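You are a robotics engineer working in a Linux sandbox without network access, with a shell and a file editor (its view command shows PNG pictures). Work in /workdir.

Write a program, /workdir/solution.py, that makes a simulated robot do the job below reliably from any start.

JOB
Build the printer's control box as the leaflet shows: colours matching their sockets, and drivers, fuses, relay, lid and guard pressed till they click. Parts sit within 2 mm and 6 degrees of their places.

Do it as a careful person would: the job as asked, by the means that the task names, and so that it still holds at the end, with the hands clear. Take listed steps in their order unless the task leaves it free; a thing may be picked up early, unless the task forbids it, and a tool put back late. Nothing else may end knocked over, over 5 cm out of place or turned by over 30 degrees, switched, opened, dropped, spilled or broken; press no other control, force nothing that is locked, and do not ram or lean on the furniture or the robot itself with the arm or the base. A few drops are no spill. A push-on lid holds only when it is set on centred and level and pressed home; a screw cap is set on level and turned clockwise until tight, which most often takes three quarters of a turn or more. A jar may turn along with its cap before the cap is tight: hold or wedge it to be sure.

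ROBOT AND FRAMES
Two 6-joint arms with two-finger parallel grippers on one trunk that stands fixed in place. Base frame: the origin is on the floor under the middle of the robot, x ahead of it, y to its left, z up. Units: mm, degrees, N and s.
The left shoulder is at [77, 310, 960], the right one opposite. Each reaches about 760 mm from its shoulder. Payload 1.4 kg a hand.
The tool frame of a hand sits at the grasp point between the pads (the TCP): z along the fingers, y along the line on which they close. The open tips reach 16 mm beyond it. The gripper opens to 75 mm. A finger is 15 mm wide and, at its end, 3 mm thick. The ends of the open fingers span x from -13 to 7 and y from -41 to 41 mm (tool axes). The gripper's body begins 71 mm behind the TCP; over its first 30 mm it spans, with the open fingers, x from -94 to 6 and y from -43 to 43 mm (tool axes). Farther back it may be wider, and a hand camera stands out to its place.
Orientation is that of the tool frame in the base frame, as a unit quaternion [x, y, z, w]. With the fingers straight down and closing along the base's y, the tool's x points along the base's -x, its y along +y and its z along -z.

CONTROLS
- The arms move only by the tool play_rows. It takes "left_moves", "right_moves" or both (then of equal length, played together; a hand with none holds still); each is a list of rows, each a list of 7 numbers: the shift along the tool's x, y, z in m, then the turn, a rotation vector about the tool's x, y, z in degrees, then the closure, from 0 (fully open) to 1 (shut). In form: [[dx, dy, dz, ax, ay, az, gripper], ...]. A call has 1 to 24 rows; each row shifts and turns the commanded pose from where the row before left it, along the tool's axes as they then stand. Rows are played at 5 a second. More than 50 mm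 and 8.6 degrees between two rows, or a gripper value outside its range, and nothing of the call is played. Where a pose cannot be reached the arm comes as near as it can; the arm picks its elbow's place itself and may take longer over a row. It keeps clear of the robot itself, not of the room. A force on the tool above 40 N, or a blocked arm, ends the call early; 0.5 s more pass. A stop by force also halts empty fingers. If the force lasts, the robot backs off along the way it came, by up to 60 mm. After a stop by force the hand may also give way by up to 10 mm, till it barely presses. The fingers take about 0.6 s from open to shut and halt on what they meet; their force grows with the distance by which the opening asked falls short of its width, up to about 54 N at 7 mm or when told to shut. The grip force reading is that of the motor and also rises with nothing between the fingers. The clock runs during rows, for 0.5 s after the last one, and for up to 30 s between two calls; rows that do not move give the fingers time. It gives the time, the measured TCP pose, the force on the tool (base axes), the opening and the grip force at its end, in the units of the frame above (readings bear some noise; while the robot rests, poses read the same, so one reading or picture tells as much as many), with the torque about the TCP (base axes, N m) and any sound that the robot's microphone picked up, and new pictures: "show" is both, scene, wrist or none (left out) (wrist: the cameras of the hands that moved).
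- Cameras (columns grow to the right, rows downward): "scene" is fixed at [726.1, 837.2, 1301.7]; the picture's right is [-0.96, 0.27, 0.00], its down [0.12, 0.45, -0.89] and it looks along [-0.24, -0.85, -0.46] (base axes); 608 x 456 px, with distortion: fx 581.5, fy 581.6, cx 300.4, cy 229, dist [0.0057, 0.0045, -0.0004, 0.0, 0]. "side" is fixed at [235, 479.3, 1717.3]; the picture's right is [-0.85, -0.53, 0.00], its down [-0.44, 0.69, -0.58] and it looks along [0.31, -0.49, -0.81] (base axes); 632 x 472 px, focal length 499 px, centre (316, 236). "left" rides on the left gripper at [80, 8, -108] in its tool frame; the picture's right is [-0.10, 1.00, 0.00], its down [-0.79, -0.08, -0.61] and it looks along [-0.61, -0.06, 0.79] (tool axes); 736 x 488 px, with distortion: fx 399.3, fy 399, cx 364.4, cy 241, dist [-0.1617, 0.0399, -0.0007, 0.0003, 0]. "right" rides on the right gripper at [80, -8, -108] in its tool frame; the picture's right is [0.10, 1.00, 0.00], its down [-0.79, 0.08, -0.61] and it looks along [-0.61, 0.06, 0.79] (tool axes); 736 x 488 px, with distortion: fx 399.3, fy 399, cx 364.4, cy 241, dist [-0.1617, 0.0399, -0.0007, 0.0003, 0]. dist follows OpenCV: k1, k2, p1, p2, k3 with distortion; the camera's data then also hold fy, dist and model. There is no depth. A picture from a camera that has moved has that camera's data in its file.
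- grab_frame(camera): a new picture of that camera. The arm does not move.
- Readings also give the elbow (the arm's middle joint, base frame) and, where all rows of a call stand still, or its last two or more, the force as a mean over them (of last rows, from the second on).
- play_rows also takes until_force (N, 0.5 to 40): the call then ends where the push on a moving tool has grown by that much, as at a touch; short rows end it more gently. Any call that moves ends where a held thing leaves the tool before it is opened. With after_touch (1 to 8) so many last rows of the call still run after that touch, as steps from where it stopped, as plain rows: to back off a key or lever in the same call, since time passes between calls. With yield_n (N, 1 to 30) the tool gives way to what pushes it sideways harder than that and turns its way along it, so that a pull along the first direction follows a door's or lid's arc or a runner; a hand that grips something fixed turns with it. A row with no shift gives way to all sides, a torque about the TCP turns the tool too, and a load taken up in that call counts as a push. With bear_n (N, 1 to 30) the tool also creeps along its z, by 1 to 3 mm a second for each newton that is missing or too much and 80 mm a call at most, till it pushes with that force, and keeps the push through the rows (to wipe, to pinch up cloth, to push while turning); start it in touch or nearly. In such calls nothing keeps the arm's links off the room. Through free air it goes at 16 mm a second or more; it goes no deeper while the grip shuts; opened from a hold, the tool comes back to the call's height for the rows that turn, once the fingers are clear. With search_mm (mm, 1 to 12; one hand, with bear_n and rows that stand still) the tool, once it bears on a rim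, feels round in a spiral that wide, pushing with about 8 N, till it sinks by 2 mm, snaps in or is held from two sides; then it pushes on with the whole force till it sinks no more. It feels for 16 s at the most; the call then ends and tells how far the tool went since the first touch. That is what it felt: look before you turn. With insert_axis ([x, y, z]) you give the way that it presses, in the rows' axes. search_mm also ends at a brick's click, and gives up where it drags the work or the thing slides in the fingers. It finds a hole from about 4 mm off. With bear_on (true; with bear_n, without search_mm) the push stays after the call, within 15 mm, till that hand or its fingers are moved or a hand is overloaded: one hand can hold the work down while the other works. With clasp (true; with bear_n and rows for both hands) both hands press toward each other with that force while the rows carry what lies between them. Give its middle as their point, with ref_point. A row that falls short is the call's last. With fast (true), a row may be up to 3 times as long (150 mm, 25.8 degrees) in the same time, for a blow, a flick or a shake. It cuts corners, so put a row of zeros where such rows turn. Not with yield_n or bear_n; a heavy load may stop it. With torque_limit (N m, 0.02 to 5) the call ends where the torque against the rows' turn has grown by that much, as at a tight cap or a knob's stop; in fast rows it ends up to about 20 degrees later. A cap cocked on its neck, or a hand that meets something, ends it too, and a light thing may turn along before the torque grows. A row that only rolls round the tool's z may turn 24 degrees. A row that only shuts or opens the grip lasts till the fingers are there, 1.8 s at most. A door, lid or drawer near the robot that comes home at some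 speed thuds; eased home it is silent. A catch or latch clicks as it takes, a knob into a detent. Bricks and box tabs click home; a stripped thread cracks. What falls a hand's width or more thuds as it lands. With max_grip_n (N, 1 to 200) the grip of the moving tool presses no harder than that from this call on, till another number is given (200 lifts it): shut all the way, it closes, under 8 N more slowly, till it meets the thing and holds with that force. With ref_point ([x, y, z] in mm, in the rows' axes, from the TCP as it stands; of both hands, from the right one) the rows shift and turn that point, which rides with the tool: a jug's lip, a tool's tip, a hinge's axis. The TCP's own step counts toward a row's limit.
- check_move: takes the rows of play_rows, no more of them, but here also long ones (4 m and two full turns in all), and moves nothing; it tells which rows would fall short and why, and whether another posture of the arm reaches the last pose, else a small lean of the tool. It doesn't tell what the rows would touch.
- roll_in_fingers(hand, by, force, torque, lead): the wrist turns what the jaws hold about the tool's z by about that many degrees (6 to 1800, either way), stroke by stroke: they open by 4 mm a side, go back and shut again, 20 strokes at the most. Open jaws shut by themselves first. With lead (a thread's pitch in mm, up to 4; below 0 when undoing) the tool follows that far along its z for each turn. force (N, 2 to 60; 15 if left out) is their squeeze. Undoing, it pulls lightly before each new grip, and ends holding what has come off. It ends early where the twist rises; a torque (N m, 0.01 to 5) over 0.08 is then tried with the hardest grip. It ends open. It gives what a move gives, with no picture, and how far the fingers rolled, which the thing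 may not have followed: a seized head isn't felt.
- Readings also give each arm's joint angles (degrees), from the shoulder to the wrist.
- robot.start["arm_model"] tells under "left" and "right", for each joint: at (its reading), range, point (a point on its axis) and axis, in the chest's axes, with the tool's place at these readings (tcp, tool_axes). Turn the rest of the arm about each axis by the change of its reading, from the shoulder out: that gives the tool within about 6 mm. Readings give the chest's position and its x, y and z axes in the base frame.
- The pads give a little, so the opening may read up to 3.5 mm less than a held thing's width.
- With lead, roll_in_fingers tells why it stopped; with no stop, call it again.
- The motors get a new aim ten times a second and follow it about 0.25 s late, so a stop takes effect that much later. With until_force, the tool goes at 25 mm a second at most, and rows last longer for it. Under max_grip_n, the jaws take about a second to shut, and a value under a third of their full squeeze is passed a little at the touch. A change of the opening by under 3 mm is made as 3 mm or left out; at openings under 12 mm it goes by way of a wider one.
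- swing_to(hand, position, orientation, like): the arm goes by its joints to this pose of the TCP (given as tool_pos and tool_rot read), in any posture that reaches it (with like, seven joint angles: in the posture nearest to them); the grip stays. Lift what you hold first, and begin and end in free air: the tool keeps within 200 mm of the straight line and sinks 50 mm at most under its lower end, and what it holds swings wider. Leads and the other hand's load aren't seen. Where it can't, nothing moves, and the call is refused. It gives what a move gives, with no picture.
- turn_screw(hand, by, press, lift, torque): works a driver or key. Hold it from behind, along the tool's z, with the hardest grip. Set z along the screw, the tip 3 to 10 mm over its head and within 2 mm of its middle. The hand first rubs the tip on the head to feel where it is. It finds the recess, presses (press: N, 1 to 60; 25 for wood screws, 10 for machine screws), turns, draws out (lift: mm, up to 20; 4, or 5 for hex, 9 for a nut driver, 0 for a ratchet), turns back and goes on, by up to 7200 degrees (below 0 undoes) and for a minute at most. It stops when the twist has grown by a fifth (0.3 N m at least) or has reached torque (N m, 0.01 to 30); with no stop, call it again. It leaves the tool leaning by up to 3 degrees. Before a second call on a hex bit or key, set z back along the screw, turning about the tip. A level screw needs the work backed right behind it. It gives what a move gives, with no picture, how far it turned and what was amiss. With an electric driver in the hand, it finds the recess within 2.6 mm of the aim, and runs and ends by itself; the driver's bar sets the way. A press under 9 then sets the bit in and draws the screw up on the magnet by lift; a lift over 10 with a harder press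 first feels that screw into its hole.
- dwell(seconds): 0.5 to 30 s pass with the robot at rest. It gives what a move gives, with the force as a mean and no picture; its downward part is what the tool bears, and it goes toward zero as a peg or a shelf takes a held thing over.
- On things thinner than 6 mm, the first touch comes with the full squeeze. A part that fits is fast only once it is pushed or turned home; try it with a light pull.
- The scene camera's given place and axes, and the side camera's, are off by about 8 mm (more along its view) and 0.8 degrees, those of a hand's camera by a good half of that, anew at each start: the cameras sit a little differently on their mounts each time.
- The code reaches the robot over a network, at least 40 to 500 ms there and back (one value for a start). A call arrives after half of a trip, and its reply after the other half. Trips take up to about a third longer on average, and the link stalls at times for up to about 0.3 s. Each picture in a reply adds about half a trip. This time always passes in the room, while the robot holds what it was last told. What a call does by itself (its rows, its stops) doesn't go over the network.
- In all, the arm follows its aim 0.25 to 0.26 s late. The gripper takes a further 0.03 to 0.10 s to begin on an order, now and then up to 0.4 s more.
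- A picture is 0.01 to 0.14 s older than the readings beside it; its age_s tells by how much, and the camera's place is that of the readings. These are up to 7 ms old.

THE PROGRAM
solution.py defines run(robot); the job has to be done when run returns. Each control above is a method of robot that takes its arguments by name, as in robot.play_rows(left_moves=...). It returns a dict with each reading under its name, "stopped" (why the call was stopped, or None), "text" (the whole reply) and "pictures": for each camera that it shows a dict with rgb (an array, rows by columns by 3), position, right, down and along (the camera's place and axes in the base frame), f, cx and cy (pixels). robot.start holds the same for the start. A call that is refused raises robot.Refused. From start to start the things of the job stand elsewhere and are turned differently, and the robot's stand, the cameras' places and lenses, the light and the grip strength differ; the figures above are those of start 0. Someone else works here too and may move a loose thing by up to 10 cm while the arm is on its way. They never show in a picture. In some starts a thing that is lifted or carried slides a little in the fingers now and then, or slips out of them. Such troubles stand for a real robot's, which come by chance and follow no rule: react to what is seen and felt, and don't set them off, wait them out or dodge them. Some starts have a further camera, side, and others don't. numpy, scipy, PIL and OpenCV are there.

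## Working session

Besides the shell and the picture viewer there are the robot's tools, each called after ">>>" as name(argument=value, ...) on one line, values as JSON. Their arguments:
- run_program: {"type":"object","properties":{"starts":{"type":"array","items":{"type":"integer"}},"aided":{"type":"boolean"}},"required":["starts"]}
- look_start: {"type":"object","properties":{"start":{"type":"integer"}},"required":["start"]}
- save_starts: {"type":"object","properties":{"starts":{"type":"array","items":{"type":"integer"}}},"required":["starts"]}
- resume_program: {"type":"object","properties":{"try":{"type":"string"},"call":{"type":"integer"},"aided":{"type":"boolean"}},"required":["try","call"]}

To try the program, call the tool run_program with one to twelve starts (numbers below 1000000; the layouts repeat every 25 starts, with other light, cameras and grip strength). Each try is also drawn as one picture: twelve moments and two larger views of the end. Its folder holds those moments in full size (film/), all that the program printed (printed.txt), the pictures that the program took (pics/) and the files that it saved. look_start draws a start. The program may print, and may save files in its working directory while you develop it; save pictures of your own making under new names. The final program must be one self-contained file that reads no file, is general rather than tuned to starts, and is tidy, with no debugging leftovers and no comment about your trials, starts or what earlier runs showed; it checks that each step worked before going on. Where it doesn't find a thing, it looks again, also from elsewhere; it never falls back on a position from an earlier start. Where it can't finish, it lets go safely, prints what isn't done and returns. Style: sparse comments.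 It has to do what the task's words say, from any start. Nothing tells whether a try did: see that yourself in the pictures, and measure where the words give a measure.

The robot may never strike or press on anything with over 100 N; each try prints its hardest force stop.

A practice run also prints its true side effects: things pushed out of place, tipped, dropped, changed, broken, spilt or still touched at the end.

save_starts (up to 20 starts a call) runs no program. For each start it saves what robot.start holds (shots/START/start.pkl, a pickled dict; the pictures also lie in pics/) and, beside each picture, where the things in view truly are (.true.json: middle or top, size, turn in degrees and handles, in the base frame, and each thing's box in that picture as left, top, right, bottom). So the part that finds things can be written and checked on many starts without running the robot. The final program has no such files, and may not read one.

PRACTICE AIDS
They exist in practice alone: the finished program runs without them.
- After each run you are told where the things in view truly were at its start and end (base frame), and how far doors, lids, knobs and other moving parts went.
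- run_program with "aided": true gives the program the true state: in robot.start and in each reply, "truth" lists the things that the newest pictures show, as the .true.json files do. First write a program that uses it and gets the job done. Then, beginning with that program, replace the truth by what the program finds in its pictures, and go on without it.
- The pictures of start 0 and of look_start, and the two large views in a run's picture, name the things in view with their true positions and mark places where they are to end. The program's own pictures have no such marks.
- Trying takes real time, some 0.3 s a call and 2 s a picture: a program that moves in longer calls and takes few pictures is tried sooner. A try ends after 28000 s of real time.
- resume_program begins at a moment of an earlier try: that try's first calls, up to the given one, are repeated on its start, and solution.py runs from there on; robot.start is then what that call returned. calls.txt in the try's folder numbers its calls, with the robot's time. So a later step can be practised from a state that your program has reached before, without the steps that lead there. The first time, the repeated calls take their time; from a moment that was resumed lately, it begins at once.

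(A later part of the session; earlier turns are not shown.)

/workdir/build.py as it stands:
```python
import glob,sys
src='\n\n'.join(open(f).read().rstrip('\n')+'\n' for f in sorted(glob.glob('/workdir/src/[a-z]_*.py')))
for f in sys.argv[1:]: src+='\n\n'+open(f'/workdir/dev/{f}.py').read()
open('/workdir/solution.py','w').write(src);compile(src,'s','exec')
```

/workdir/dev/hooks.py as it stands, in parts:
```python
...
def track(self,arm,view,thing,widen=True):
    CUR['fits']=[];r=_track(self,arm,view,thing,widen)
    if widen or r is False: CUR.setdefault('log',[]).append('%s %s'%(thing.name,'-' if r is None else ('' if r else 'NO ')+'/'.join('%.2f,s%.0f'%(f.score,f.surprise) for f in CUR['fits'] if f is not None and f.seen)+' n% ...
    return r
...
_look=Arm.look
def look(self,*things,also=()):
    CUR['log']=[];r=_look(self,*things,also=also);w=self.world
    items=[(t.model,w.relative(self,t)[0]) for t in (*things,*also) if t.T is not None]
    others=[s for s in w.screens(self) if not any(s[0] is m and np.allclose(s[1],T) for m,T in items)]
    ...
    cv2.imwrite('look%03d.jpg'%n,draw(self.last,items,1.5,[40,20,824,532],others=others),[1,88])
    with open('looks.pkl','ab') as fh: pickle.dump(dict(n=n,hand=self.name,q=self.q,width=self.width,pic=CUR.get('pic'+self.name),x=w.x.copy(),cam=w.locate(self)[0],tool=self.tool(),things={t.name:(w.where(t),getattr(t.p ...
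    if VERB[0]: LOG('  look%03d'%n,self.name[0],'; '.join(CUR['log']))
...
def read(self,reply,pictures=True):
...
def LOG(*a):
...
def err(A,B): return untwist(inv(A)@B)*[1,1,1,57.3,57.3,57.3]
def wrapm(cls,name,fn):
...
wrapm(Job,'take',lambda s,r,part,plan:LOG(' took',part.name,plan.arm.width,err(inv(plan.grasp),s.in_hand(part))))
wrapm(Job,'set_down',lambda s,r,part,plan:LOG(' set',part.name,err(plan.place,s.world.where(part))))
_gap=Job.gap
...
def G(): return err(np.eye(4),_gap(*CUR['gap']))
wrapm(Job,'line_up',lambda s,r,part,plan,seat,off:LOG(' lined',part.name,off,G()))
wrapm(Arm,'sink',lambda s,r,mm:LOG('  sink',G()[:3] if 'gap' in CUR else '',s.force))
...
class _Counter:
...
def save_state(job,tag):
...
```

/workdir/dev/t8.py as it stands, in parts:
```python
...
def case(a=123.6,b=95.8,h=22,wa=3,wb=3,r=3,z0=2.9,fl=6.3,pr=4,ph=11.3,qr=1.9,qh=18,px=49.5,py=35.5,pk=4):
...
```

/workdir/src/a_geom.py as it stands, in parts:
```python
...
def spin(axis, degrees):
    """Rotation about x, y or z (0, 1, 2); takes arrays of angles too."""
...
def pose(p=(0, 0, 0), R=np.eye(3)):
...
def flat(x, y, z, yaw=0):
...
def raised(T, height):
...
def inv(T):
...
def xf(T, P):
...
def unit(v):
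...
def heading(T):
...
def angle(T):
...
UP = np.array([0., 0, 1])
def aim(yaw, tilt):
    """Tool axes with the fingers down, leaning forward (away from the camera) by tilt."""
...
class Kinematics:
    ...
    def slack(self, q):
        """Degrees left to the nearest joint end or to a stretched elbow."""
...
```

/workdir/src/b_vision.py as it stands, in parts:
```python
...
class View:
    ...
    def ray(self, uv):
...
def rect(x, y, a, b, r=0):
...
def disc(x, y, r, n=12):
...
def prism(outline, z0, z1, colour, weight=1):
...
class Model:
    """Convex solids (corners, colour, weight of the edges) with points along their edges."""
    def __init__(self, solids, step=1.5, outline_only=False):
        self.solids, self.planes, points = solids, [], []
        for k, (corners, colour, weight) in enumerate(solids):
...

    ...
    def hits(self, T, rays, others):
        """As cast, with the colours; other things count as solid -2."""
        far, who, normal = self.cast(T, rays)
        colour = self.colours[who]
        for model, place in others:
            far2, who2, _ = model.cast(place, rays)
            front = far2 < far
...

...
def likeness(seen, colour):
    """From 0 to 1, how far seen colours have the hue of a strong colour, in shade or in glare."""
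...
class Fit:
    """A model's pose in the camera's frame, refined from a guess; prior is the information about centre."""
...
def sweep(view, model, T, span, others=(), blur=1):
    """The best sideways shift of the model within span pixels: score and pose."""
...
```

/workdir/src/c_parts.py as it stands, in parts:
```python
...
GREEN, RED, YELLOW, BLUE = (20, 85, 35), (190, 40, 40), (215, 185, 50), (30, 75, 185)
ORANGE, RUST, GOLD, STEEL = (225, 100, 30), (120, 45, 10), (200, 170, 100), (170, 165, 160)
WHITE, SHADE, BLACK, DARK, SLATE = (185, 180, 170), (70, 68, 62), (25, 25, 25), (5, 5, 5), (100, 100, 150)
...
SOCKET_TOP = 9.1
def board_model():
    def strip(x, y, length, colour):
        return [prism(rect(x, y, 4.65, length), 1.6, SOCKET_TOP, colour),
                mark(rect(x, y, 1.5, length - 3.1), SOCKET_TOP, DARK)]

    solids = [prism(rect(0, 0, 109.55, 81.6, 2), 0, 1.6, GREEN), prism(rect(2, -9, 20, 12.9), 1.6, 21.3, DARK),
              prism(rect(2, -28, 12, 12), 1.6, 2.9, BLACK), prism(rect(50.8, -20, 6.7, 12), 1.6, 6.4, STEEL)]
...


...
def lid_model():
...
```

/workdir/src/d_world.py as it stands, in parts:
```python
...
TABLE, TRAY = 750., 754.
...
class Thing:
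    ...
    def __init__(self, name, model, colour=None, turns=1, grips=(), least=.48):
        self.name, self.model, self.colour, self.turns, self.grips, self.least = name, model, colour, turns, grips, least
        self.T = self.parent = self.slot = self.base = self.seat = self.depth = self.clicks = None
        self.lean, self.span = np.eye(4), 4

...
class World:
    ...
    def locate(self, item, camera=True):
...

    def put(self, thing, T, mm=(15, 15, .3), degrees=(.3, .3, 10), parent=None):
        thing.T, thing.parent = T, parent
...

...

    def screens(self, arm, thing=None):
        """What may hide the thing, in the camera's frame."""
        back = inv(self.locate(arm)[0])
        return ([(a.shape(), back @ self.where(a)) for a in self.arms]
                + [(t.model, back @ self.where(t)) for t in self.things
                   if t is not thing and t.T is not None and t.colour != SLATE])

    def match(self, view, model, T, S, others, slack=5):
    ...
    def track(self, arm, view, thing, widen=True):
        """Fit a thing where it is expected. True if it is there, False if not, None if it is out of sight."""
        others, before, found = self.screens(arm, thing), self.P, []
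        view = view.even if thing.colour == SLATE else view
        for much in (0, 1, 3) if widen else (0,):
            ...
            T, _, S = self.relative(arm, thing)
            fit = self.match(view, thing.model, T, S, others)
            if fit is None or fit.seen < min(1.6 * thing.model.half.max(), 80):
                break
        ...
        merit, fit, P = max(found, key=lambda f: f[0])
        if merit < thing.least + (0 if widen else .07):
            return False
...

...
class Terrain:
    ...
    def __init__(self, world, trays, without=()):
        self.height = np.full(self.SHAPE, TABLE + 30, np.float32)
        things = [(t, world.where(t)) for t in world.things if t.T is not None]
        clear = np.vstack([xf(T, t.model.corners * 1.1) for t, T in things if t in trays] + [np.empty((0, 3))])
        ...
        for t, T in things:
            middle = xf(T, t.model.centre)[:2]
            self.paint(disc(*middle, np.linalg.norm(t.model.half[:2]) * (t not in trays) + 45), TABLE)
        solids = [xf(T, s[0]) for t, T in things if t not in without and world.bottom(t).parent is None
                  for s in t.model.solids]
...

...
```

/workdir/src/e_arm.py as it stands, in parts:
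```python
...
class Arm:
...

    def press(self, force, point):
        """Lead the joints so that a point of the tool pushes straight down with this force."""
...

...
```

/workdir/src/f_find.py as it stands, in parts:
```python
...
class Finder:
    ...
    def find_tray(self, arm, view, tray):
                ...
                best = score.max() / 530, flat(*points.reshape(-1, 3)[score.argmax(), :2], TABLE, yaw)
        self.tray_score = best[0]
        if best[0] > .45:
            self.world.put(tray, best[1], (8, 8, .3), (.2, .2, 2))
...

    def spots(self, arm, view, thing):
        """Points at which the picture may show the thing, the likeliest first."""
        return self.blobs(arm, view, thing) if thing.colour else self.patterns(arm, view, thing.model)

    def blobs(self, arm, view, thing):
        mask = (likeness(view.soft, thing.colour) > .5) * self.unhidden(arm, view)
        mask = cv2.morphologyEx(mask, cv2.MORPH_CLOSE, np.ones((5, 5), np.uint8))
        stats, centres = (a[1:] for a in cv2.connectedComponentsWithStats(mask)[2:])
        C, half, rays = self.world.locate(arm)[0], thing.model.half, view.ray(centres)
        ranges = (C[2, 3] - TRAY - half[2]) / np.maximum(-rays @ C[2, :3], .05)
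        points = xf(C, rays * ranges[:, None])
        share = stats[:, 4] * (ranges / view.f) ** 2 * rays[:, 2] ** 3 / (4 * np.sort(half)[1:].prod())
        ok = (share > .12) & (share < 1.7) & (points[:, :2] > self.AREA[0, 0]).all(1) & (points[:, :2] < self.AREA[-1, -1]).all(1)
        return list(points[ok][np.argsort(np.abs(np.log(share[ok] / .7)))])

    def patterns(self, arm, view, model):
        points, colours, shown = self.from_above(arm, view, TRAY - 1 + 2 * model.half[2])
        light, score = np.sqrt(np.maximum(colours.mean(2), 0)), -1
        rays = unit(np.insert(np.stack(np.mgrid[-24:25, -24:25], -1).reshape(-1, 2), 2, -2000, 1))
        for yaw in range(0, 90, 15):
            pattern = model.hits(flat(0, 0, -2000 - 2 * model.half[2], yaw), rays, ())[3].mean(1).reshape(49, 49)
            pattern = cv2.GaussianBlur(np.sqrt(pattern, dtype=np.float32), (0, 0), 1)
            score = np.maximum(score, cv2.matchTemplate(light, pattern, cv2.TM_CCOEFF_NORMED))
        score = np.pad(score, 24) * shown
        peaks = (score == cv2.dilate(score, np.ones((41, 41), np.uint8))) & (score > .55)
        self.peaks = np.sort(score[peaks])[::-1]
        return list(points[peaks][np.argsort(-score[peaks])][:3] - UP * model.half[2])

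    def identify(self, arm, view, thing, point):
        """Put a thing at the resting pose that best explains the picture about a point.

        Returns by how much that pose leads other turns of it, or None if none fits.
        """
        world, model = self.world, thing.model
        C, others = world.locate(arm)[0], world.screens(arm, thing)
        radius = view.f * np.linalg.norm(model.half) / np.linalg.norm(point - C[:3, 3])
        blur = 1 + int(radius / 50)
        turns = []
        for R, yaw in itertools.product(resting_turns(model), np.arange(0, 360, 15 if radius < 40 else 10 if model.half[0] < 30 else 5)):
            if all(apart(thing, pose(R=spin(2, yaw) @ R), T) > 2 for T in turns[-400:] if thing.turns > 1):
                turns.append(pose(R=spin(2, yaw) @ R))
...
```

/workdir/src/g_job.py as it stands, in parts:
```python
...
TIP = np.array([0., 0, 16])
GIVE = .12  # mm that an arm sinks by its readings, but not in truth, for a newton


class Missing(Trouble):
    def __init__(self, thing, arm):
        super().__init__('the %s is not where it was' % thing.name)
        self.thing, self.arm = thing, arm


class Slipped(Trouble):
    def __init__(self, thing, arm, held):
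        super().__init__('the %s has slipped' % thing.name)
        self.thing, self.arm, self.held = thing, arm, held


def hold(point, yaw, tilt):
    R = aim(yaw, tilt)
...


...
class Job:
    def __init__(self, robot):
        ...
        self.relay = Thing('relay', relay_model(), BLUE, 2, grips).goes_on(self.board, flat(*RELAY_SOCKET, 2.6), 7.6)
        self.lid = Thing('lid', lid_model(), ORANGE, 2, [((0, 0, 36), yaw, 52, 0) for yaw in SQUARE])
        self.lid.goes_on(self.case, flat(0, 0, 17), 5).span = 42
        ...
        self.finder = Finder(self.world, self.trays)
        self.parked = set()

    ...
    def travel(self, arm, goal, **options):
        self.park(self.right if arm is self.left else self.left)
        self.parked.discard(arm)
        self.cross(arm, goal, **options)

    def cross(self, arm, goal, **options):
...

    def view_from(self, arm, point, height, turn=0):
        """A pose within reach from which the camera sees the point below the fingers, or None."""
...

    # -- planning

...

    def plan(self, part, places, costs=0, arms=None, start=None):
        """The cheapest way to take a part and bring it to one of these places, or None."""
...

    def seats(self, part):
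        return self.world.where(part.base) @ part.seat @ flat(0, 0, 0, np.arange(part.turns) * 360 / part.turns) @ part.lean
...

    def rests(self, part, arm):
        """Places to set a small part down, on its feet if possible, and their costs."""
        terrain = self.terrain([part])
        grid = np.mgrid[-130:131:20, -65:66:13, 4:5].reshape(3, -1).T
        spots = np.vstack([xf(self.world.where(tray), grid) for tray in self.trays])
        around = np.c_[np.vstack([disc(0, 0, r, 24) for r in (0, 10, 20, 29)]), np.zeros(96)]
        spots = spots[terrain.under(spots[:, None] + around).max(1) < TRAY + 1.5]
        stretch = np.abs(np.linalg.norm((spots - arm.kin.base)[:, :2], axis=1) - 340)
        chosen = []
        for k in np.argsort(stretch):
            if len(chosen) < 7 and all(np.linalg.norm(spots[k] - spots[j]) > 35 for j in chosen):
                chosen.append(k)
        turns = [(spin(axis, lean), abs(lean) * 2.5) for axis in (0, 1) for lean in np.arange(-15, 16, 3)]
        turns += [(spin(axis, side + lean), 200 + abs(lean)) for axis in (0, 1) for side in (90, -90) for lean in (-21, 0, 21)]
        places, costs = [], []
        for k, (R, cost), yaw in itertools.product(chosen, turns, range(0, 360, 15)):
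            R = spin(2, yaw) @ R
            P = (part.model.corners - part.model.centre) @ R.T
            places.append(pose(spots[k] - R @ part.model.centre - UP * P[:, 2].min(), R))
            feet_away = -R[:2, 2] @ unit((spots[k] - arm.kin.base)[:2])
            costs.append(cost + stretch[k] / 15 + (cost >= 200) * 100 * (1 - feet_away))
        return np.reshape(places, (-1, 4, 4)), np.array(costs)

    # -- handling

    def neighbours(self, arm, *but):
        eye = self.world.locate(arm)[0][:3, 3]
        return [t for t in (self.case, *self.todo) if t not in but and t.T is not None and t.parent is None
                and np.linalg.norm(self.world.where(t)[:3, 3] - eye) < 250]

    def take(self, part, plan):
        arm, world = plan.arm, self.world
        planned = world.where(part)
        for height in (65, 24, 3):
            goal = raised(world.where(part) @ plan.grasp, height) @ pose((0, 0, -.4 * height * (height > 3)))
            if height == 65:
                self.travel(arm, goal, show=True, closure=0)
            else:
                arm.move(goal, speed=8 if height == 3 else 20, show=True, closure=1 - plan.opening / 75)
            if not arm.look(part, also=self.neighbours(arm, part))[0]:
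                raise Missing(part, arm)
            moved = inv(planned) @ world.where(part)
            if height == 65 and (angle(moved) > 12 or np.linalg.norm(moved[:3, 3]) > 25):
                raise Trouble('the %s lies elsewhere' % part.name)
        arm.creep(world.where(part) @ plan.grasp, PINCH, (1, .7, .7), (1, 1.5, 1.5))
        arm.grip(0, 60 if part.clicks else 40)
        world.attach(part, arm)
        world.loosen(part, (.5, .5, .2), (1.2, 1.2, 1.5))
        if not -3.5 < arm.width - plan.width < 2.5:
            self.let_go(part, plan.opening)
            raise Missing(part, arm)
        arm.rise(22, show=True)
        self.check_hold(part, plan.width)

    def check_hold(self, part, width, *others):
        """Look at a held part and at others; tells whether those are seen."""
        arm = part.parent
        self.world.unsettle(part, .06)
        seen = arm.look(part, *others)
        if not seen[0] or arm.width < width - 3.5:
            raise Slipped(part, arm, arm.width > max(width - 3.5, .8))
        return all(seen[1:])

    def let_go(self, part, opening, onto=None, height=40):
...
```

View /workdir/v/a.png

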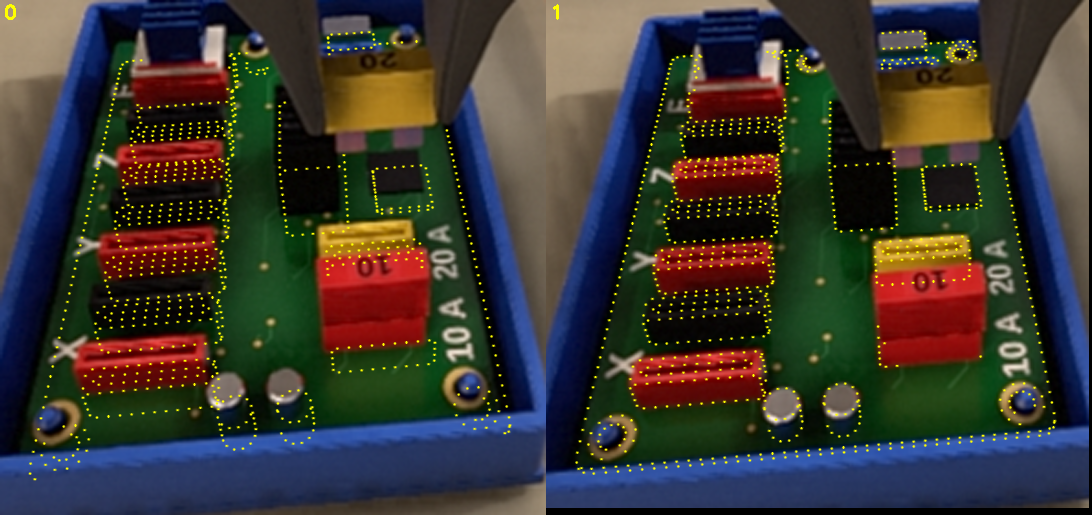

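```bash
cd /workdir && python - <<'EOF'
import re
def sub(fn, old, new, count=1):
    s=open(fn).read(); assert old in s,(fn,old); open(fn,'w').write(s.replace(old,new,count))
b='src/b_vision.py';c='src/c_parts.py';d='src/d_world.py';f='src/f_find.py';g='src/g_job.py'
sub(b,"self.solids, self.planes, points = solids, [], []","self.solids, self.planes, self.mates, points = solids, [], [], []")
sub(b,'''"""As cast, with the colours; other things count as solid -2."""''','''"""As cast, with the colours; other things, and mates that move along with it, count as solid -2."""''')
sub(b,"for model, place in others:\n            far2","for model, place in [*others, *((model, T @ place) for model, place in self.mates)]:\n            far2")
sub(c,"prism(rect(x, y, 4.65, length), 1.6, SOCKET_TOP, colour),","prism(rect(x, y, 4.65, length), 1.6, SOCKET_TOP, colour, .5 if colour == BLACK else 1),")
sub(c,"prism(rect(2, -9, 20, 12.9), 1.6, 21.3, DARK),","prism(rect(2, -9, 20, 12.9), 1.6, 21.3, DARK, .5),")
sub(d,'''    def put(self, thing''','''    def known(self, thing):
        return self.bottom(thing).T is not None

    def stack(self, thing):
        return [t for t in self.things if self.bottom(t) is self.bottom(thing)]

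    def put(self, thing''')
sub(d,'''    def screens(self, arm, thing=None):
        """What may hide the thing, in the camera's frame."""
        back = inv(self.locate(arm)[0])
        return ([(a.shape(), back @ self.where(a)) for a in self.arms]
                + [(t.model, back @ self.where(t)) for t in self.things
                   if t is not thing and t.T is not None and t.colour != SLATE])
''','''    def screens(self, arm, but=()):
        """What may hide a thing, in the camera's frame."""
        back = inv(self.locate(arm)[0])
        return ([(a.shape(), back @ self.where(a)) for a in self.arms]
                + [(t.model, back @ self.where(t)) for t in self.things
                   if t not in but and self.known(t) and t.colour != SLATE])
''')
sub(d,'''        others, before, found = self.screens(arm, thing), self.P, []
''','''        stack, model = self.stack(thing), copy.copy(thing.model)
        model.mates = [(t.model, inv(self.where(thing)) @ self.where(t)) for t in stack if t is not thing]
        others, before, found = self.screens(arm, stack), self.P, []
        least = thing.least - .07 * (thing.parent in self.arms) + .07 * (not widen)
''')
sub(d,"fit = self.match(view, thing.model, T, S, others)\n            if fit is None or fit.seen < min(1.6 * thing.model.half.max(), 80):","fit = self.match(view, model, T, S, others)\n            if fit is None or fit.seen < min(1.6 * model.half.max(), 60):")
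sub(d,"if merit < thing.least + (0 if widen else .07):","if merit < least:")
sub(d,"things = [(t, world.where(t)) for t in world.things if t.T is not None]","things = [(t, world.where(t)) for t in world.things if world.known(t)]")
sub(d,'''            middle = xf(T, t.model.centre)[:2]
            self.paint(disc(*middle, np.linalg.norm(t.model.half[:2]) * (t not in trays) + 45), TABLE)
''','''            if t.parent is None and t not in trays:
                self.paint(disc(*xf(T, t.model.centre)[:2], np.linalg.norm(t.model.half[:2]) + 45), TABLE)
''')
# finder
s=open(f).read()
i=s.index('    def spots(');s=s[:i]+'''    def spots(self, arm, view, thing):
        """Points on the table at which the picture may show the thing, the likeliest first."""
        top = max(self.world.stack(thing), key=lambda t: (t.colour == ORANGE, t.colour == GREEN, t is thing))
        points = self.blobs(arm, view, top.colour, top.model.half) if top.colour else self.patterns(arm, view, top.model)
        front = min((self.world.where(t)[0, 3] - 150 for t in self.trays if t.T is not None), default=200)
        return [p for p in points if front < p[0] < 700 and abs(p[1]) < 680]

    def blobs(self, arm, view, colour, half):
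        mask = (likeness(view.soft, colour) > .5) * self.unhidden(arm, view)
        mask = cv2.morphologyEx(mask, cv2.MORPH_CLOSE, np.ones((5, 5), np.uint8))
        stats, centres = (a[1:] for a in cv2.connectedComponentsWithStats(mask)[2:])
        C, rays = self.world.locate(arm)[0], view.ray(centres)
        ranges = (C[2, 3] - TRAY - half[2]) / np.maximum(-rays @ C[2, :3], .05)
        points = xf(C, rays * ranges[:, None])
        share = stats[:, 4] * (ranges / view.f) ** 2 * rays[:, 2] ** 3 / (4 * np.sort(half)[1:].prod())
        ok = (share > .12) & (share < 1.7)
        return points[ok][np.argsort(np.abs(np.log(share[ok] / .7)))]

    def patterns(self, arm, view, model):
        points, colours, shown = self.from_above(arm, view, TRAY - 1 + 2 * model.half[2])
        light, score = np.sqrt(np.maximum(colours.mean(2), 0)), -1
        rays = unit(np.insert(np.stack(np.mgrid[-24:25, -24:25], -1).reshape(-1, 2), 2, -2000, 1))
        for yaw in range(0, 90, 15):
            pattern = model.hits(flat(0, 0, -2000 - 2 * model.half[2], yaw), rays, ())[3].mean(1).reshape(49, 49)
            pattern = cv2.GaussianBlur(np.sqrt(pattern, dtype=np.float32), (0, 0), 1)
            score = np.maximum(score, cv2.matchTemplate(light, pattern, cv2.TM_CCOEFF_NORMED))
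        score = np.pad(score, 24) * shown
        peaks = (score == cv2.dilate(score, np.ones((41, 41), np.uint8))) & (score > .58)
        return points[peaks][np.argsort(-score[peaks])][:3] - UP * model.half[2]

    def identify(self, arm, view, thing, point):
        """Put a thing, with all that sits on it, at the resting pose that best explains the picture about a point.

        Returns by how much that pose leads other turns of it, or None if none fits.
        """
        world, stack, before = self.world, self.world.stack(thing), thing.T
        C, others, thing.T = world.locate(arm)[0], world.screens(arm, stack), np.eye(4)
        model = thing.model if len(stack) == 1 else Model(
            [(xf(world.where(t), P), colour, weight) for t in stack for P, colour, weight in t.model.solids], 2)
        radius = view.f * np.linalg.norm(model.half) / np.linalg.norm(point - C[:3, 3])
        blur, step = 1 + int(radius / 50), 15 if radius < 40 else 10 if model.half[0] < 30 else 5
        turns = []
        for R, yaw in itertools.product(resting_turns(thing.model), np.arange(0, 360, step)):
            if all(apart(thing, pose(R=spin(2, yaw) @ R), pose(R=S)) > 2 for S in turns if thing.turns > 1):
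                turns.append(spin(2, yaw) @ R)
        tries = [sweep(view, model, inv(C) @ self.lay(model, point, R), int(radius / 2) + 8, others, blur) for R in turns]
        fits = []
        for k in sorted(range(len(tries)), key=lambda k: -tries[k][0])[:12]:
            self.settle(thing, pose(xf(C @ tries[k][1], model.centre) - turns[k] @ model.centre, turns[k]), 15, 10)
            T, _, S = world.relative(arm, thing)
            fit = Fit(view, model, tries[k][1], T, np.linalg.inv(S), others, (5 * blur, 3 * blur, 4, 2.5, 1.5))
            if fit.seen:
                fit.colours, fit.start = agreement(view, model, fit.T, others), thing.T
                fit.merit = (fit.score - .3) * fit.seen + 60 * fit.colours - .5 * fit.surprise
                fits.append(fit)
        thing.T = None
        best = self.best = max(fits, key=lambda f: f.merit, default=None)
        if best is None or best.score < thing.least + .05 or best.colours < .5 or best.seen < 2.5 * model.half.max():
            return None
        self.settle(thing, best.start, 15, 10)
        world.learn(arm, thing, best)
        return best.merit - max((f.merit for f in fits if apart(thing, f.T, best.T) > 30), default=0)
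'''
s=s.replace("world, stack, before = self.world, self.world.stack(thing), thing.T","world, stack = self.world, self.world.stack(thing)")
s=s.replace("        self.tray_score = best[0]\n","")
open(f,'w').write(s)
EOF
grep -n "T is not None\|T is None" src/*.py
```

```text
src/d_world.py:89:        return self.bottom(thing).T is not None
src/d_world.py:145:            if thing.T is not None:
src/f_find.py:38:                 for t in self.trays if t.T is not None)
src/f_find.py:50:        unsure = 3 if any(t.T is None for t in self.trays) else .4
src/f_find.py:80:            if other.T is not None:
src/f_find.py:100:        front = min((self.world.where(t)[0, 3] - 150 for t in self.trays if t.T is not None), default=200)
src/g_job.py:216:        return [t for t in (self.case, *self.todo) if t not in but and t.T is not None and t.parent is None
```

```bash
cd /workdir && python - <<'EOF'
def sub(fn, old, new, count=1):
    s=open(fn).read(); assert old in s,(fn,old); open(fn,'w').write(s.replace(old,new,count))
def cut(fn,a,b,new):
    s=open(fn).read();i=s.index(a);j=s.index(b,i) if b else len(s);open(fn,'w').write(s[:i]+new+s[j:])
g='src/g_job.py';d='src/d_world.py'
sub(d,"self.depth = self.clicks = None","self.depth = self.clicks = self.plan = None")
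cut(g,"GIVE = .12","def hold(",'''GIVE = .12  # mm that an arm sinks by its readings, but not in truth, for a newton
RELEASE = 6  # by how much the fingers open to leave a part
STATIONS = [np.array([x, y, TABLE]) for x, y in ((470, 290), (470, 60), (470, -190), (470, -410), (580, -330), (580, 0),
                                                  (580, 300), (370, -350), (370, -40), (370, 260), (480, -570), (470, 500))]


class Missing(Trouble):
    def __init__(self, thing):
        super().__init__('the %s is not where it was' % thing.name)
        self.thing = thing


''')
sub(g,"self.parked = set()","self.parked, self.busy = set(), self.left")
sub(g,"        self.parked.discard(arm)\n","        self.parked.discard(arm)\n        self.busy = arm\n")
cut(g,"    def view_from(","    # -- planning",'''    # -- searching

    def landmarks(self, arm, but=()):
        eye = self.world.locate(arm)[0][:3, 3]
        return [t for t in self.world.things if t not in but and t.T is not None and t.parent is None
                and np.linalg.norm(self.world.where(t)[:3, 3] - eye) < 230 + 2.5 * t.model.half.max()]

    def scan(self, point, distance, turn):
        """Look at a point past the fingertips with the best placed hand; returns that arm, or None."""
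        for arm in sorted(self.arms, key=lambda a: abs(a.kin.base[1] - point[1]) + 1000 * bool(self.load(a))):
            radial = np.degrees(np.arctan2(*(point - arm.kin.base)[1::-1]))
            for tilt, more in ((5, 0), (12, 0), (20, 0), (28, 10), (35, 40)):
                R = aim(radial + turn, tilt)
                goal = pose(point - R @ (arm.mount[:3, 3] + (distance + more) * unit(np.array([-.4, 0, 1]))), R)
                if arm.kin.slack(arm.solve(goal)) > 2:
                    self.travel(arm, goal, show=True, closure=arm.closure * bool(self.load(arm)))
                    arm.look(also=self.landmarks(arm))
                    for tray in [t for t in self.trays if t.T is None][:1]:
                        self.finder.find_tray(arm, arm.last, tray)
                    return arm
        return None

    def inspect(self, thing, point):
        """Look closely, and from other sides, till it is clear whether and how the thing lies at a point."""
        failures = 0
        for distance, turn in ((235, 0), (195, 0), (195, 40), (195, -40)):
            arm = self.scan(point, distance + .6 * thing.model.half.max(), turn)
            if arm is None:
                continue
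            if thing.T is None:
                spots = [p for p in self.finder.spots(arm, arm.last, thing) if np.linalg.norm(p - point) < 50]
                if not spots:
                    return
                point = min(spots, key=lambda p: np.linalg.norm(p - point))
            else:
                point = xf(thing.T, thing.model.centre)
            lead = self.finder.identify(arm, arm.last, thing, point)
            failures += lead is None
            if failures == 2 or lead is not None and lead > 8:
                return

    def search(self, near=None):
        """Look over the table, first about a point, till every thing is found."""
        things = sorted(self.world.things, key=lambda t: (t in self.trays, t.model.half.max() < 30, t is self.case))
        points = STATIONS if near is None else [near, *sorted(STATIONS, key=lambda p: np.linalg.norm(p - near))]
        for turn in (0, 30, -30):
            tried = []
            for point in points:
                wanted = [t for t in things if t.T is None]
                if not wanted:
                    return
                arm = self.scan(point, 360, turn)
                leads = [(t, p) for t in wanted if arm and t not in self.trays for p in self.finder.spots(arm, arm.last, t)]
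                for thing, spot in leads:
                    taken = any((np.abs(xf(inv(t.T), spot) - t.model.centre) < t.model.half + 10).all()
                                for t in wanted if t.T is not None and t not in self.trays)
                    again = any(model is thing.model and np.linalg.norm(spot - p) < 15 for model, p in tried)
                    if thing.T is None and not taken and not again:
                        tried.append((thing.model, spot))
                        self.inspect(thing, spot)
        if any(t.T is None for t in things):
            raise Hopeless('not found: ' + ', '.join(t.name for t in things if t.T is None))

''')
sub(g,"class Missing(Trouble):","class Hopeless(Exception):\n    pass\n\n\nclass Missing(Trouble):")
cut(g,"    def plan(self","    def seats(",'''    def grasps(self, arm, part):
        """The ways in which the arm can take a part, or holds it: tool poses in its frame, widths and costs."""
        if part.parent is arm:
            return inv(self.in_hand(part))[None], np.array([part.plan.width]), np.zeros(1)
        tilts = np.arange(-180, 180, 3)
        grasps = np.concatenate([hold(point, yaw, tilts) for point, yaw, _, _ in part.grips])
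        widths, costs = np.repeat([g[2:] for g in part.grips], len(tilts), 0).T
        tools, terrain = self.world.where(part) @ grasps, self.terrain()
        costs = costs + self.strain(arm, tools)
        i = np.flatnonzero(np.isfinite(costs))
        room = np.min([terrain.room(tools[i], HAND + SPREADS * np.minimum(widths[i] + gap, 75)[:, None, None])
                       for gap in (12, 17)], 0)
        costs[i] += 4 * np.maximum(2.5 - room, 0)
        return (a[i[room > .8]] for a in (grasps, widths, costs))

    def plan(self, part, places, costs=0, arms=None):
        """The cheapest way to take a part and bring it to one of these places, or None."""
        terrain, found, held = self.terrain([part]), [], part.parent in self.arms
        for arm in [part.parent] if held else arms or self.arms:
            grasps, widths, extra = self.grasps(arm, part)
            tools = places[None] @ grasps[:, None]
            g, p = np.nonzero((np.abs(tools[..., 2, 1]) < (.19 if held else .06)) & (tools[..., 2, 2] < -.5))
            total = extra[g] + np.broadcast_to(costs, len(places))[p] + self.strain(arm, tools[g, p])
            order = np.argsort(total)[:np.isfinite(total).sum()]
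            for k in np.array_split(order, len(order) // 400 + 1):
                k = k[terrain.room(tools[g[k], p[k]], HAND + SPREADS * (widths[g[k], None, None] + RELEASE)) > 2 - 3 * held]
                if len(k):
                    found.append((total[k[0]], Plan(arm, grasps[g[k[0]]], widths[g[k[0]]], places[p[k[0]]])))
                    break
        return min(found, key=lambda f: f[0])[1] if found else None

''')
cut(g,"    def rests(","    # -- handling",'''    def rests(self, part, arm):
        """Places to set a part down, on its feet if possible, and their costs."""
        terrain, small = self.terrain([part]), part.model.half.max() < 15
        grid = np.mgrid[-130:131:20, -65:66:13, 4:5].reshape(3, -1).T
        spots = np.vstack([xf(self.world.where(tray), grid) for tray in self.trays])
        radius = 29 if small else np.linalg.norm(part.model.half[:2]) + 4
        around = np.c_[np.vstack([disc(0, 0, r, 24) for r in np.linspace(0, radius, 6)]), np.zeros(144)]
        spots = spots[terrain.under(spots[:, None] + around).max(1) < TRAY + 1.5]
        stretch = np.abs(np.linalg.norm((spots - arm.kin.base)[:, :2], axis=1) - 340)
        chosen = []
        for k in np.argsort(stretch):
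            if len(chosen) < 7 and all(np.linalg.norm(spots[k] - spots[j]) > 35 for j in chosen):
                chosen.append(k)
        turns = [(spin(axis, lean), abs(lean) * 2.5) for axis in (0, 1) for lean in np.arange(-15, 16, 3) if small or not lean]
        turns += [(spin(axis, side + lean), 200 + abs(lean))
                  for axis in (0, 1) for side in (90, -90) for lean in (-21, 0, 21) if small]
        places, costs = [], []
        for k, (R, cost), yaw in itertools.product(chosen, turns, range(0, 360, 15)):
            R = spin(2, yaw) @ R
            P = (part.model.corners - part.model.centre) @ R.T
            places.append(pose(spots[k] - R @ part.model.centre - UP * P[:, 2].min(), R))
            feet_away = -R[:2, 2] @ unit((spots[k] - arm.kin.base)[:2])
            costs.append(cost + stretch[k] / 15 + (cost >= 200) * 100 * (1 - feet_away))
        return np.reshape(places, (-1, 4, 4)), np.array(costs)

''')
cut(g,"    # -- handling",None,'''    # -- handling

    def take(self, part, plan):
        arm, world, part.plan = plan.arm, self.world, plan
        planned = world.where(part)
        for height in (65, 24, 3):
            goal = raised(world.where(part) @ plan.grasp, height) @ pose((0, 0, -.4 * height * (height > 3)))
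            if height == 65:
                self.travel(arm, goal, show=True, closure=0)
            else:
                arm.move(goal, speed=8 if height == 3 else 20, show=True, closure=1 - plan.opening / 75)
            if not arm.look(part, also=self.landmarks(arm, [part, *self.trays]))[0]:
                raise Missing(part)
            moved = inv(planned) @ world.where(part)
            if height == 65 and (angle(moved) > 12 or np.linalg.norm(moved[:3, 3]) > 25):
                raise Trouble('the %s lies elsewhere' % part.name)
        arm.creep(world.where(part) @ plan.grasp, PINCH, (1, .7, .7), (1, 1.5, 1.5))
        arm.grip(0, 60 if part.clicks else 40)
        if not -3.5 < arm.width - plan.width < 2.5:
            arm.grip(plan.opening)
            raise Missing(part)
        world.attach(part, arm)
        world.loosen(part, (.5, .5, .2), (1.2, 1.2, 1.5))
        arm.rise(22, show=True)
        self.check_hold(part)

    def check_hold(self, part):
        """Look how a part sits in the fingers; it may have slid or dropped."""
        arm = part.parent
        self.world.unsettle(part, .06)
        if not arm.look(part)[0] or arm.width < part.plan.width - 3.5:
            raise Missing(part)

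    def let_go(self, part, opening, onto=None):
        arm = part.parent
        arm.grip(min(opening, 75))
        self.world.attach(part, onto)
        arm.rise(40, show=True)

    def set_down(self, part):
        """Put a held part on the table or a tray, and see where it comes to rest."""
        arm, place = part.parent, part.plan.place
        self.travel(arm, raised(place, 18) @ inv(self.in_hand(part)), show=True)
        self.check_hold(part)
        goal = raised(place, 3) @ inv(self.in_hand(part))
        arm.move(goal, speed=8)
        arm.creep(goal, xf(self.in_hand(part), part.model.centre), (2.5, 2.5, 1.2), (1.5, 1.5, 3))
        arm.sink(4)
        arm.relax()
        self.let_go(part, part.plan.opening)
        self.finder.settle(part, self.world.where(part))
        if not arm.look(part)[0]:
            raise Missing(part)

    def gap(self, part, seat):
        """Where the part is, seen from its seat."""
        return inv(self.world.where(part.base) @ seat) @ self.world.where(part)

    def line_up(self, part, seat, offset):
        """Bring a held part just over its seat."""
        arm, world = part.parent, self.world
        touch = part.depth + angle(part.lean) / 6

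        def goal(height):
            place = world.where(part.base) @ seat @ pose((*offset, 0)) @ part.lean
            return raised(place, touch + height) @ inv(self.in_hand(part))

        def check(may_hide=True):
            self.check_hold(part)
            world.unsettle(part.base, .03)
            seen = world.track(arm, arm.last, part.base)
            if not (seen or may_hide and seen is None):
                raise Missing(part.base)

        if np.linalg.norm(self.gap(part, seat)[:3, 3]) > touch + 20:
            # A broad part hides its seat, so the first look is from a little beyond it.
            ahead = np.cross(goal(0)[:3, 1], UP) * .8 * part.model.half[0]
            peeks = [pose(ahead * share) @ goal(30) for share in (1, .6, .3, 0)]
            self.travel(arm, max(peeks, key=lambda T: arm.kin.slack(arm.solve(T)) > 2), show=True)
            check(False)
        arm.move(goal(8), speed=12, show=True)
        check()
        for _ in range(4):
            there = arm.creep(goal(0), self.in_hand(part)[:3, 3], (.35, .25, .8), (1, 1, .6 * min(1, 25 / part.model.half[0])), 2.5)
            before = self.gap(part, seat)
            check()
            if there and np.abs((before - self.gap(part, seat))[:2, 3]).max() < .35:
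                break

    def push_home(self, part, seat):
        """Lower and press a part that is lined up. False if it only rests on the rim."""
        arm, point = part.parent, self.in_hand(part)[:3, 3]
        arm.clicked = False
        arm.sink(self.gap(part, seat)[2, 3] - part.depth + 1)
        forces = (3, 7, 11, 15, 18, 21, 24, 27) if part.clicks else (1.5, 2.5, 3, 4, 4, 4, 5, 5)
        heights = []
        for force in forces:
            arm.press(force, point)
            heights.append(self.gap(part, seat)[2, 3] + GIVE * force)
            entered = heights[-1] < part.depth - 3.5 or heights[-1] < heights[0] - 1.2
            if arm.clicked if part.clicks else heights[-1] < 1 and force > 2:
                break
            if not entered and len(heights) == 5:
                break
        arm.relax()
        self.world.strain(arm, force / 2)
        self.world.unsettle(part, .3)
        self.world.unsettle(part.base, .3)
        return entered or arm.clicked

    def thumb(self, arm, part, turn):
        """Press on top of a part with the fingertips."""
        world = self.world
        top = xf(world.where(part), (0, 0, max(P[:, 2].max() for P, _, _ in part.model.solids if np.ptp(P[:, 1]) > 9)))
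        goal = pose(top - turn @ TIP, turn)
        arm.move(raised(goal, 6), speed=10, closure=1 - part.span / 75)
        arm.creep(goal, TIP, (.8, .6, 1), (2, 2, 3), 3)
        arm.sink(4)
        for force in (4, 10, 16, 21, 25, 28) if part.clicks else (2, 4):
            arm.press(force, TIP)
            if arm.clicked:
                break
        arm.relax()
        world.unsettle(part.base, .5)
        arm.rise(30, show=True, closure=0)

    def is_home(self, arm, part, seat):
        """Look at a part that has been let go on its seat."""
        doubt = (.3, .5) if arm.clicked else ((.7, .7, 2), (3, 3, 1))
        self.world.put(part, raised(seat, 0 if arm.clicked else 1), *doubt, part.base)
        seen = arm.look(part.base, part)[1]
        gap = self.gap(part, seat)
        return arm.clicked if part.clicks else seen and np.abs(gap[:3, 3]).max() < 1.5 and angle(gap) < 3

    def insert(self, part):
        arm, world = part.parent, self.world
        seats = part.seat @ flat(0, 0, 0, np.arange(part.turns) * 360 / part.turns)
        seat = min(seats, key=lambda S: angle(inv(world.where(part.base) @ S) @ part.plan.place))
        for offset in ((0, 0), (0, 0), (0, 1), (0, -1), (.7, 0), (-.7, 0), (0, 2), (0, -2)):
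            self.line_up(part, seat, offset)
            if self.push_home(part, seat):
                break
            arm.rise(6)
        else:
            raise Hopeless('the %s does not go in' % part.name)
        turn = arm.tool()[:3, :3]
        self.let_go(part, part.plan.width + RELEASE, part.base)
        for presses in range(4):
            if self.is_home(arm, part, seat):
                return
            if presses < 3:
                self.thumb(arm, part, turn)
        raise Hopeless('the %s does not go home' % part.name)

    def fetch(self, part):
        """Get a part into a grip with which it can be seated; stand it up or turn it first where need be."""
        for _ in range(5):
            plan = self.plan(part, self.seats(part))
            if plan and part.parent is plan.arm:
                part.plan = plan
                return
            if plan:
                return self.take(part, plan)
            arm = self.right if self.world.where(part)[1, 3] < self.world.where(self.case)[1, 3] else self.left
            self.shift(part, *self.rests(part, arm), [arm])
        raise Hopeless('there is no way to bring the %s to its place' % part.name)

    def shift(self, part, places, costs, arms=None):
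        """Move a thing to the best of these places."""
        plan = self.plan(part, places, costs, arms)
        if plan is None:
            raise Hopeless('there is no way to move the ' + part.name)
        if part.parent is not plan.arm:
            self.take(part, plan)
        part.plan = plan
        self.set_down(part)

    def place_case(self):
        """Bring the case to where both arms can work in it."""
        for _ in range(4):
            places = self.case_places()
            costs = self.awkwardness(places)
            now = np.inf if self.case.parent else self.awkwardness(self.world.where(self.case)[None])[0]
            if now < costs.min() + 8:
                return
            self.shift(self.case, places[costs < now], 4 * costs[costs < now])

    # -- the whole job

    def recover(self, trouble):
        """Get clear and forget what is not where it was; returns the point at which to look for it."""
        arm, world = self.busy, self.world
        lost = world.bottom(trouble.thing) if isinstance(trouble, Missing) else None
        if lost is not None and lost.parent is arm and arm.width > 1.5:
            self.give_up_hold(arm)
        arm.move(raised(arm.tool(), max(0, TABLE + 90 - arm.tool()[2, 3])), speed=10)
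        if lost is None:
            return None
        point = np.r_[world.where(lost)[:2, 3], TABLE]
        lost.T = lost.parent = None
        return point

    def give_up_hold(self, arm):
        """Lower whatever the hand holds onto a free spot, by touch, and let it go."""
        part = self.load(arm)
        plan = self.plan(part, *self.rests(part, arm))
        if plan:
            self.travel(arm, raised(plan.place, 20) @ inv(self.in_hand(part)))
        arm.touch_down()
        self.let_go(part, part.plan.opening)

    def install(self, part):
        near = None
        for _ in range(8):
            try:
                self.search(near)
                if part is self.board and part.parent is None:
                    self.place_case()
                self.fetch(part)
                return self.insert(part)
            except Trouble as trouble:
                print('Again with the %s: %s.' % (part.name, trouble))
                near = self.recover(trouble)
        raise Hopeless('too many mishaps with the ' + part.name)

    def build(self):
        for arm in self.arms:
            for _ in range(2):
                self.world.calibrate(arm, arm.view)
            arm.sync()
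        while self.todo:
            self.install(self.todo[0])
            self.todo.pop(0)

    def withdraw(self):
        for arm in self.arms:
            if self.load(arm):
                self.give_up_hold(arm)
        for arm in self.arms:
            self.park(arm)


def run(robot):
    job = Job(robot)
    for step in (job.build, job.withdraw):
        try:
            step()
        except (Hopeless, Trouble, robot.Refused) as trouble:
            print('Stopped: %s.' % trouble)
    print('Not done: ' + ', '.join(part.name for part in job.todo) if job.todo else 'The control box is built.')
''')
e='src/e_arm.py'
sub(e,"    def press(self",'''    def touch_down(self):
        """Lower the hand till it, or what it holds, meets something."""
        down = np.r_[-.004 * self.kin.tool(self.cmd)[2, :3], 0, 0, 0, self.closure].tolist()
        for _ in range(5):
            reply = self.robot.play_rows(**{self.name + '_moves': [down] * 15}, until_force=5)
            self.read(reply)
            if reply['stopped'] or 'touch' in reply['text']:
                break
        self.sync()

    def press(self''')
sub(g,"self.lid = Thing('lid', lid_model(), ORANGE, 2, [((0, 0, 36), yaw, 52, 0) for yaw in SQUARE])","self.lid = Thing('lid', lid_model(), ORANGE, 2, [((0, 0, 36), yaw, 52, 0 if yaw % 180 else 25) for yaw in SQUARE])")
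h='dev/hooks.py'
sub(h,"wrapm(Job,'set_down',lambda s,r,part,plan:LOG(' set',part.name,err(plan.place,s.world.where(part))))","wrapm(Job,'set_down',lambda s,r,part:LOG(' set',part.name,err(part.plan.place,s.world.where(part))))")
sub(h,"lambda s,r,part,plan,seat,off:","lambda s,r,part,seat,off:")
sub(h,"if t.T is not None]\n    others","if w.known(t)]\n    others")
sub(h,"for t in w.things if t.T is not None}),fh)","for t in w.things if w.known(t)}),fh)")
sub(h,"    if widen or r is False: CUR.setdefault('log',[]).append(","    if widen or r is False and thing.colour!=SLATE: (CUR['log'].append if CUR.get('inlook') else lambda t:LOG('      +',t))(")
sub(h,"CUR['log']=[];r=_look(self,*things,also=also);w=self.world","CUR['log']=[];CUR['inlook']=1;r=_look(self,*things,also=also);CUR['inlook']=0;w=self.world")
sub(h,"    items=[(t.model,w.relative(self,t)[0]) for t in (*things,*also)","    things=(*things,*[t.base for t in things if t.parent is self and t.base])\n    items=[(t.model,w.relative(self,t)[0]) for t in (*things,*also)")
sub(h,"x=w.x.copy(),","x=w.x.copy(),P=w.P.astype('f4'),call=getattr(self.robot,'n',0),")
open(h,'a').write('''
def _id(s,r,arm,view,thing,point):
    b=s.best;LOG('  ident',thing.name,point.round(),None if r is None else 'lead %.0f'%r,'' if b is None else '%.2f c%.2f n%d s%.0f'%(b.score,b.colours,b.seen,b.surprise),'' if thing.T is None else 'yaw %.0f up %s'%(heading(thing.T),thing.T[2,:3].round(1)),'cpu %.1f'%CUR['cpu'])
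wrapm(Finder,'identify',_id)
wrapm(Finder,'find_tray',lambda s,r,a,v,t:r and LOG('  tray',t.T[:3,3].round(),round(heading(t.T))))
wrapm(Job,'is_home',lambda s,r,arm,part,seat:LOG('HOME' if r else 'NOT HOME',part.name,G()))
wrapm(Job,'search',lambda s,r,near:CUR['dt'] and LOG('SEARCHED %.0fs cpu %.0f'%(CUR['dt'],CUR['cpu'])))
_install=Job.install
def install(s,part): save_state(s,part.name);_install(s,part)
Job.install=install
_recover=Job.recover
def recover(s,t): LOG('TROUBLE',t);return _recover(s,t)
Job.recover=recover
_run=run
def run(robot): _run(_Counter(robot));print('t',CUR['t'])
''')
EOF
grep -n "until_force\|touch" runs/00[3-9]*/printed.txt runs/01[01]*/printed.txt | head -5; python build.py show hooks && echo ok
```

```text
runs/008_start6/printed.txt:29:    ["left joints allow a turn about the tool's z of: [150.0, -90.0]", 'the left tool went since the first touch: [0.0, 0.0, 0.0]']
runs/009_start6/printed.txt:4: 122.8 touch [-0.29 -0.17  6.34 -0.65 -0.12  0.5 ] [-0.54  0.65  1.21]
ok
```

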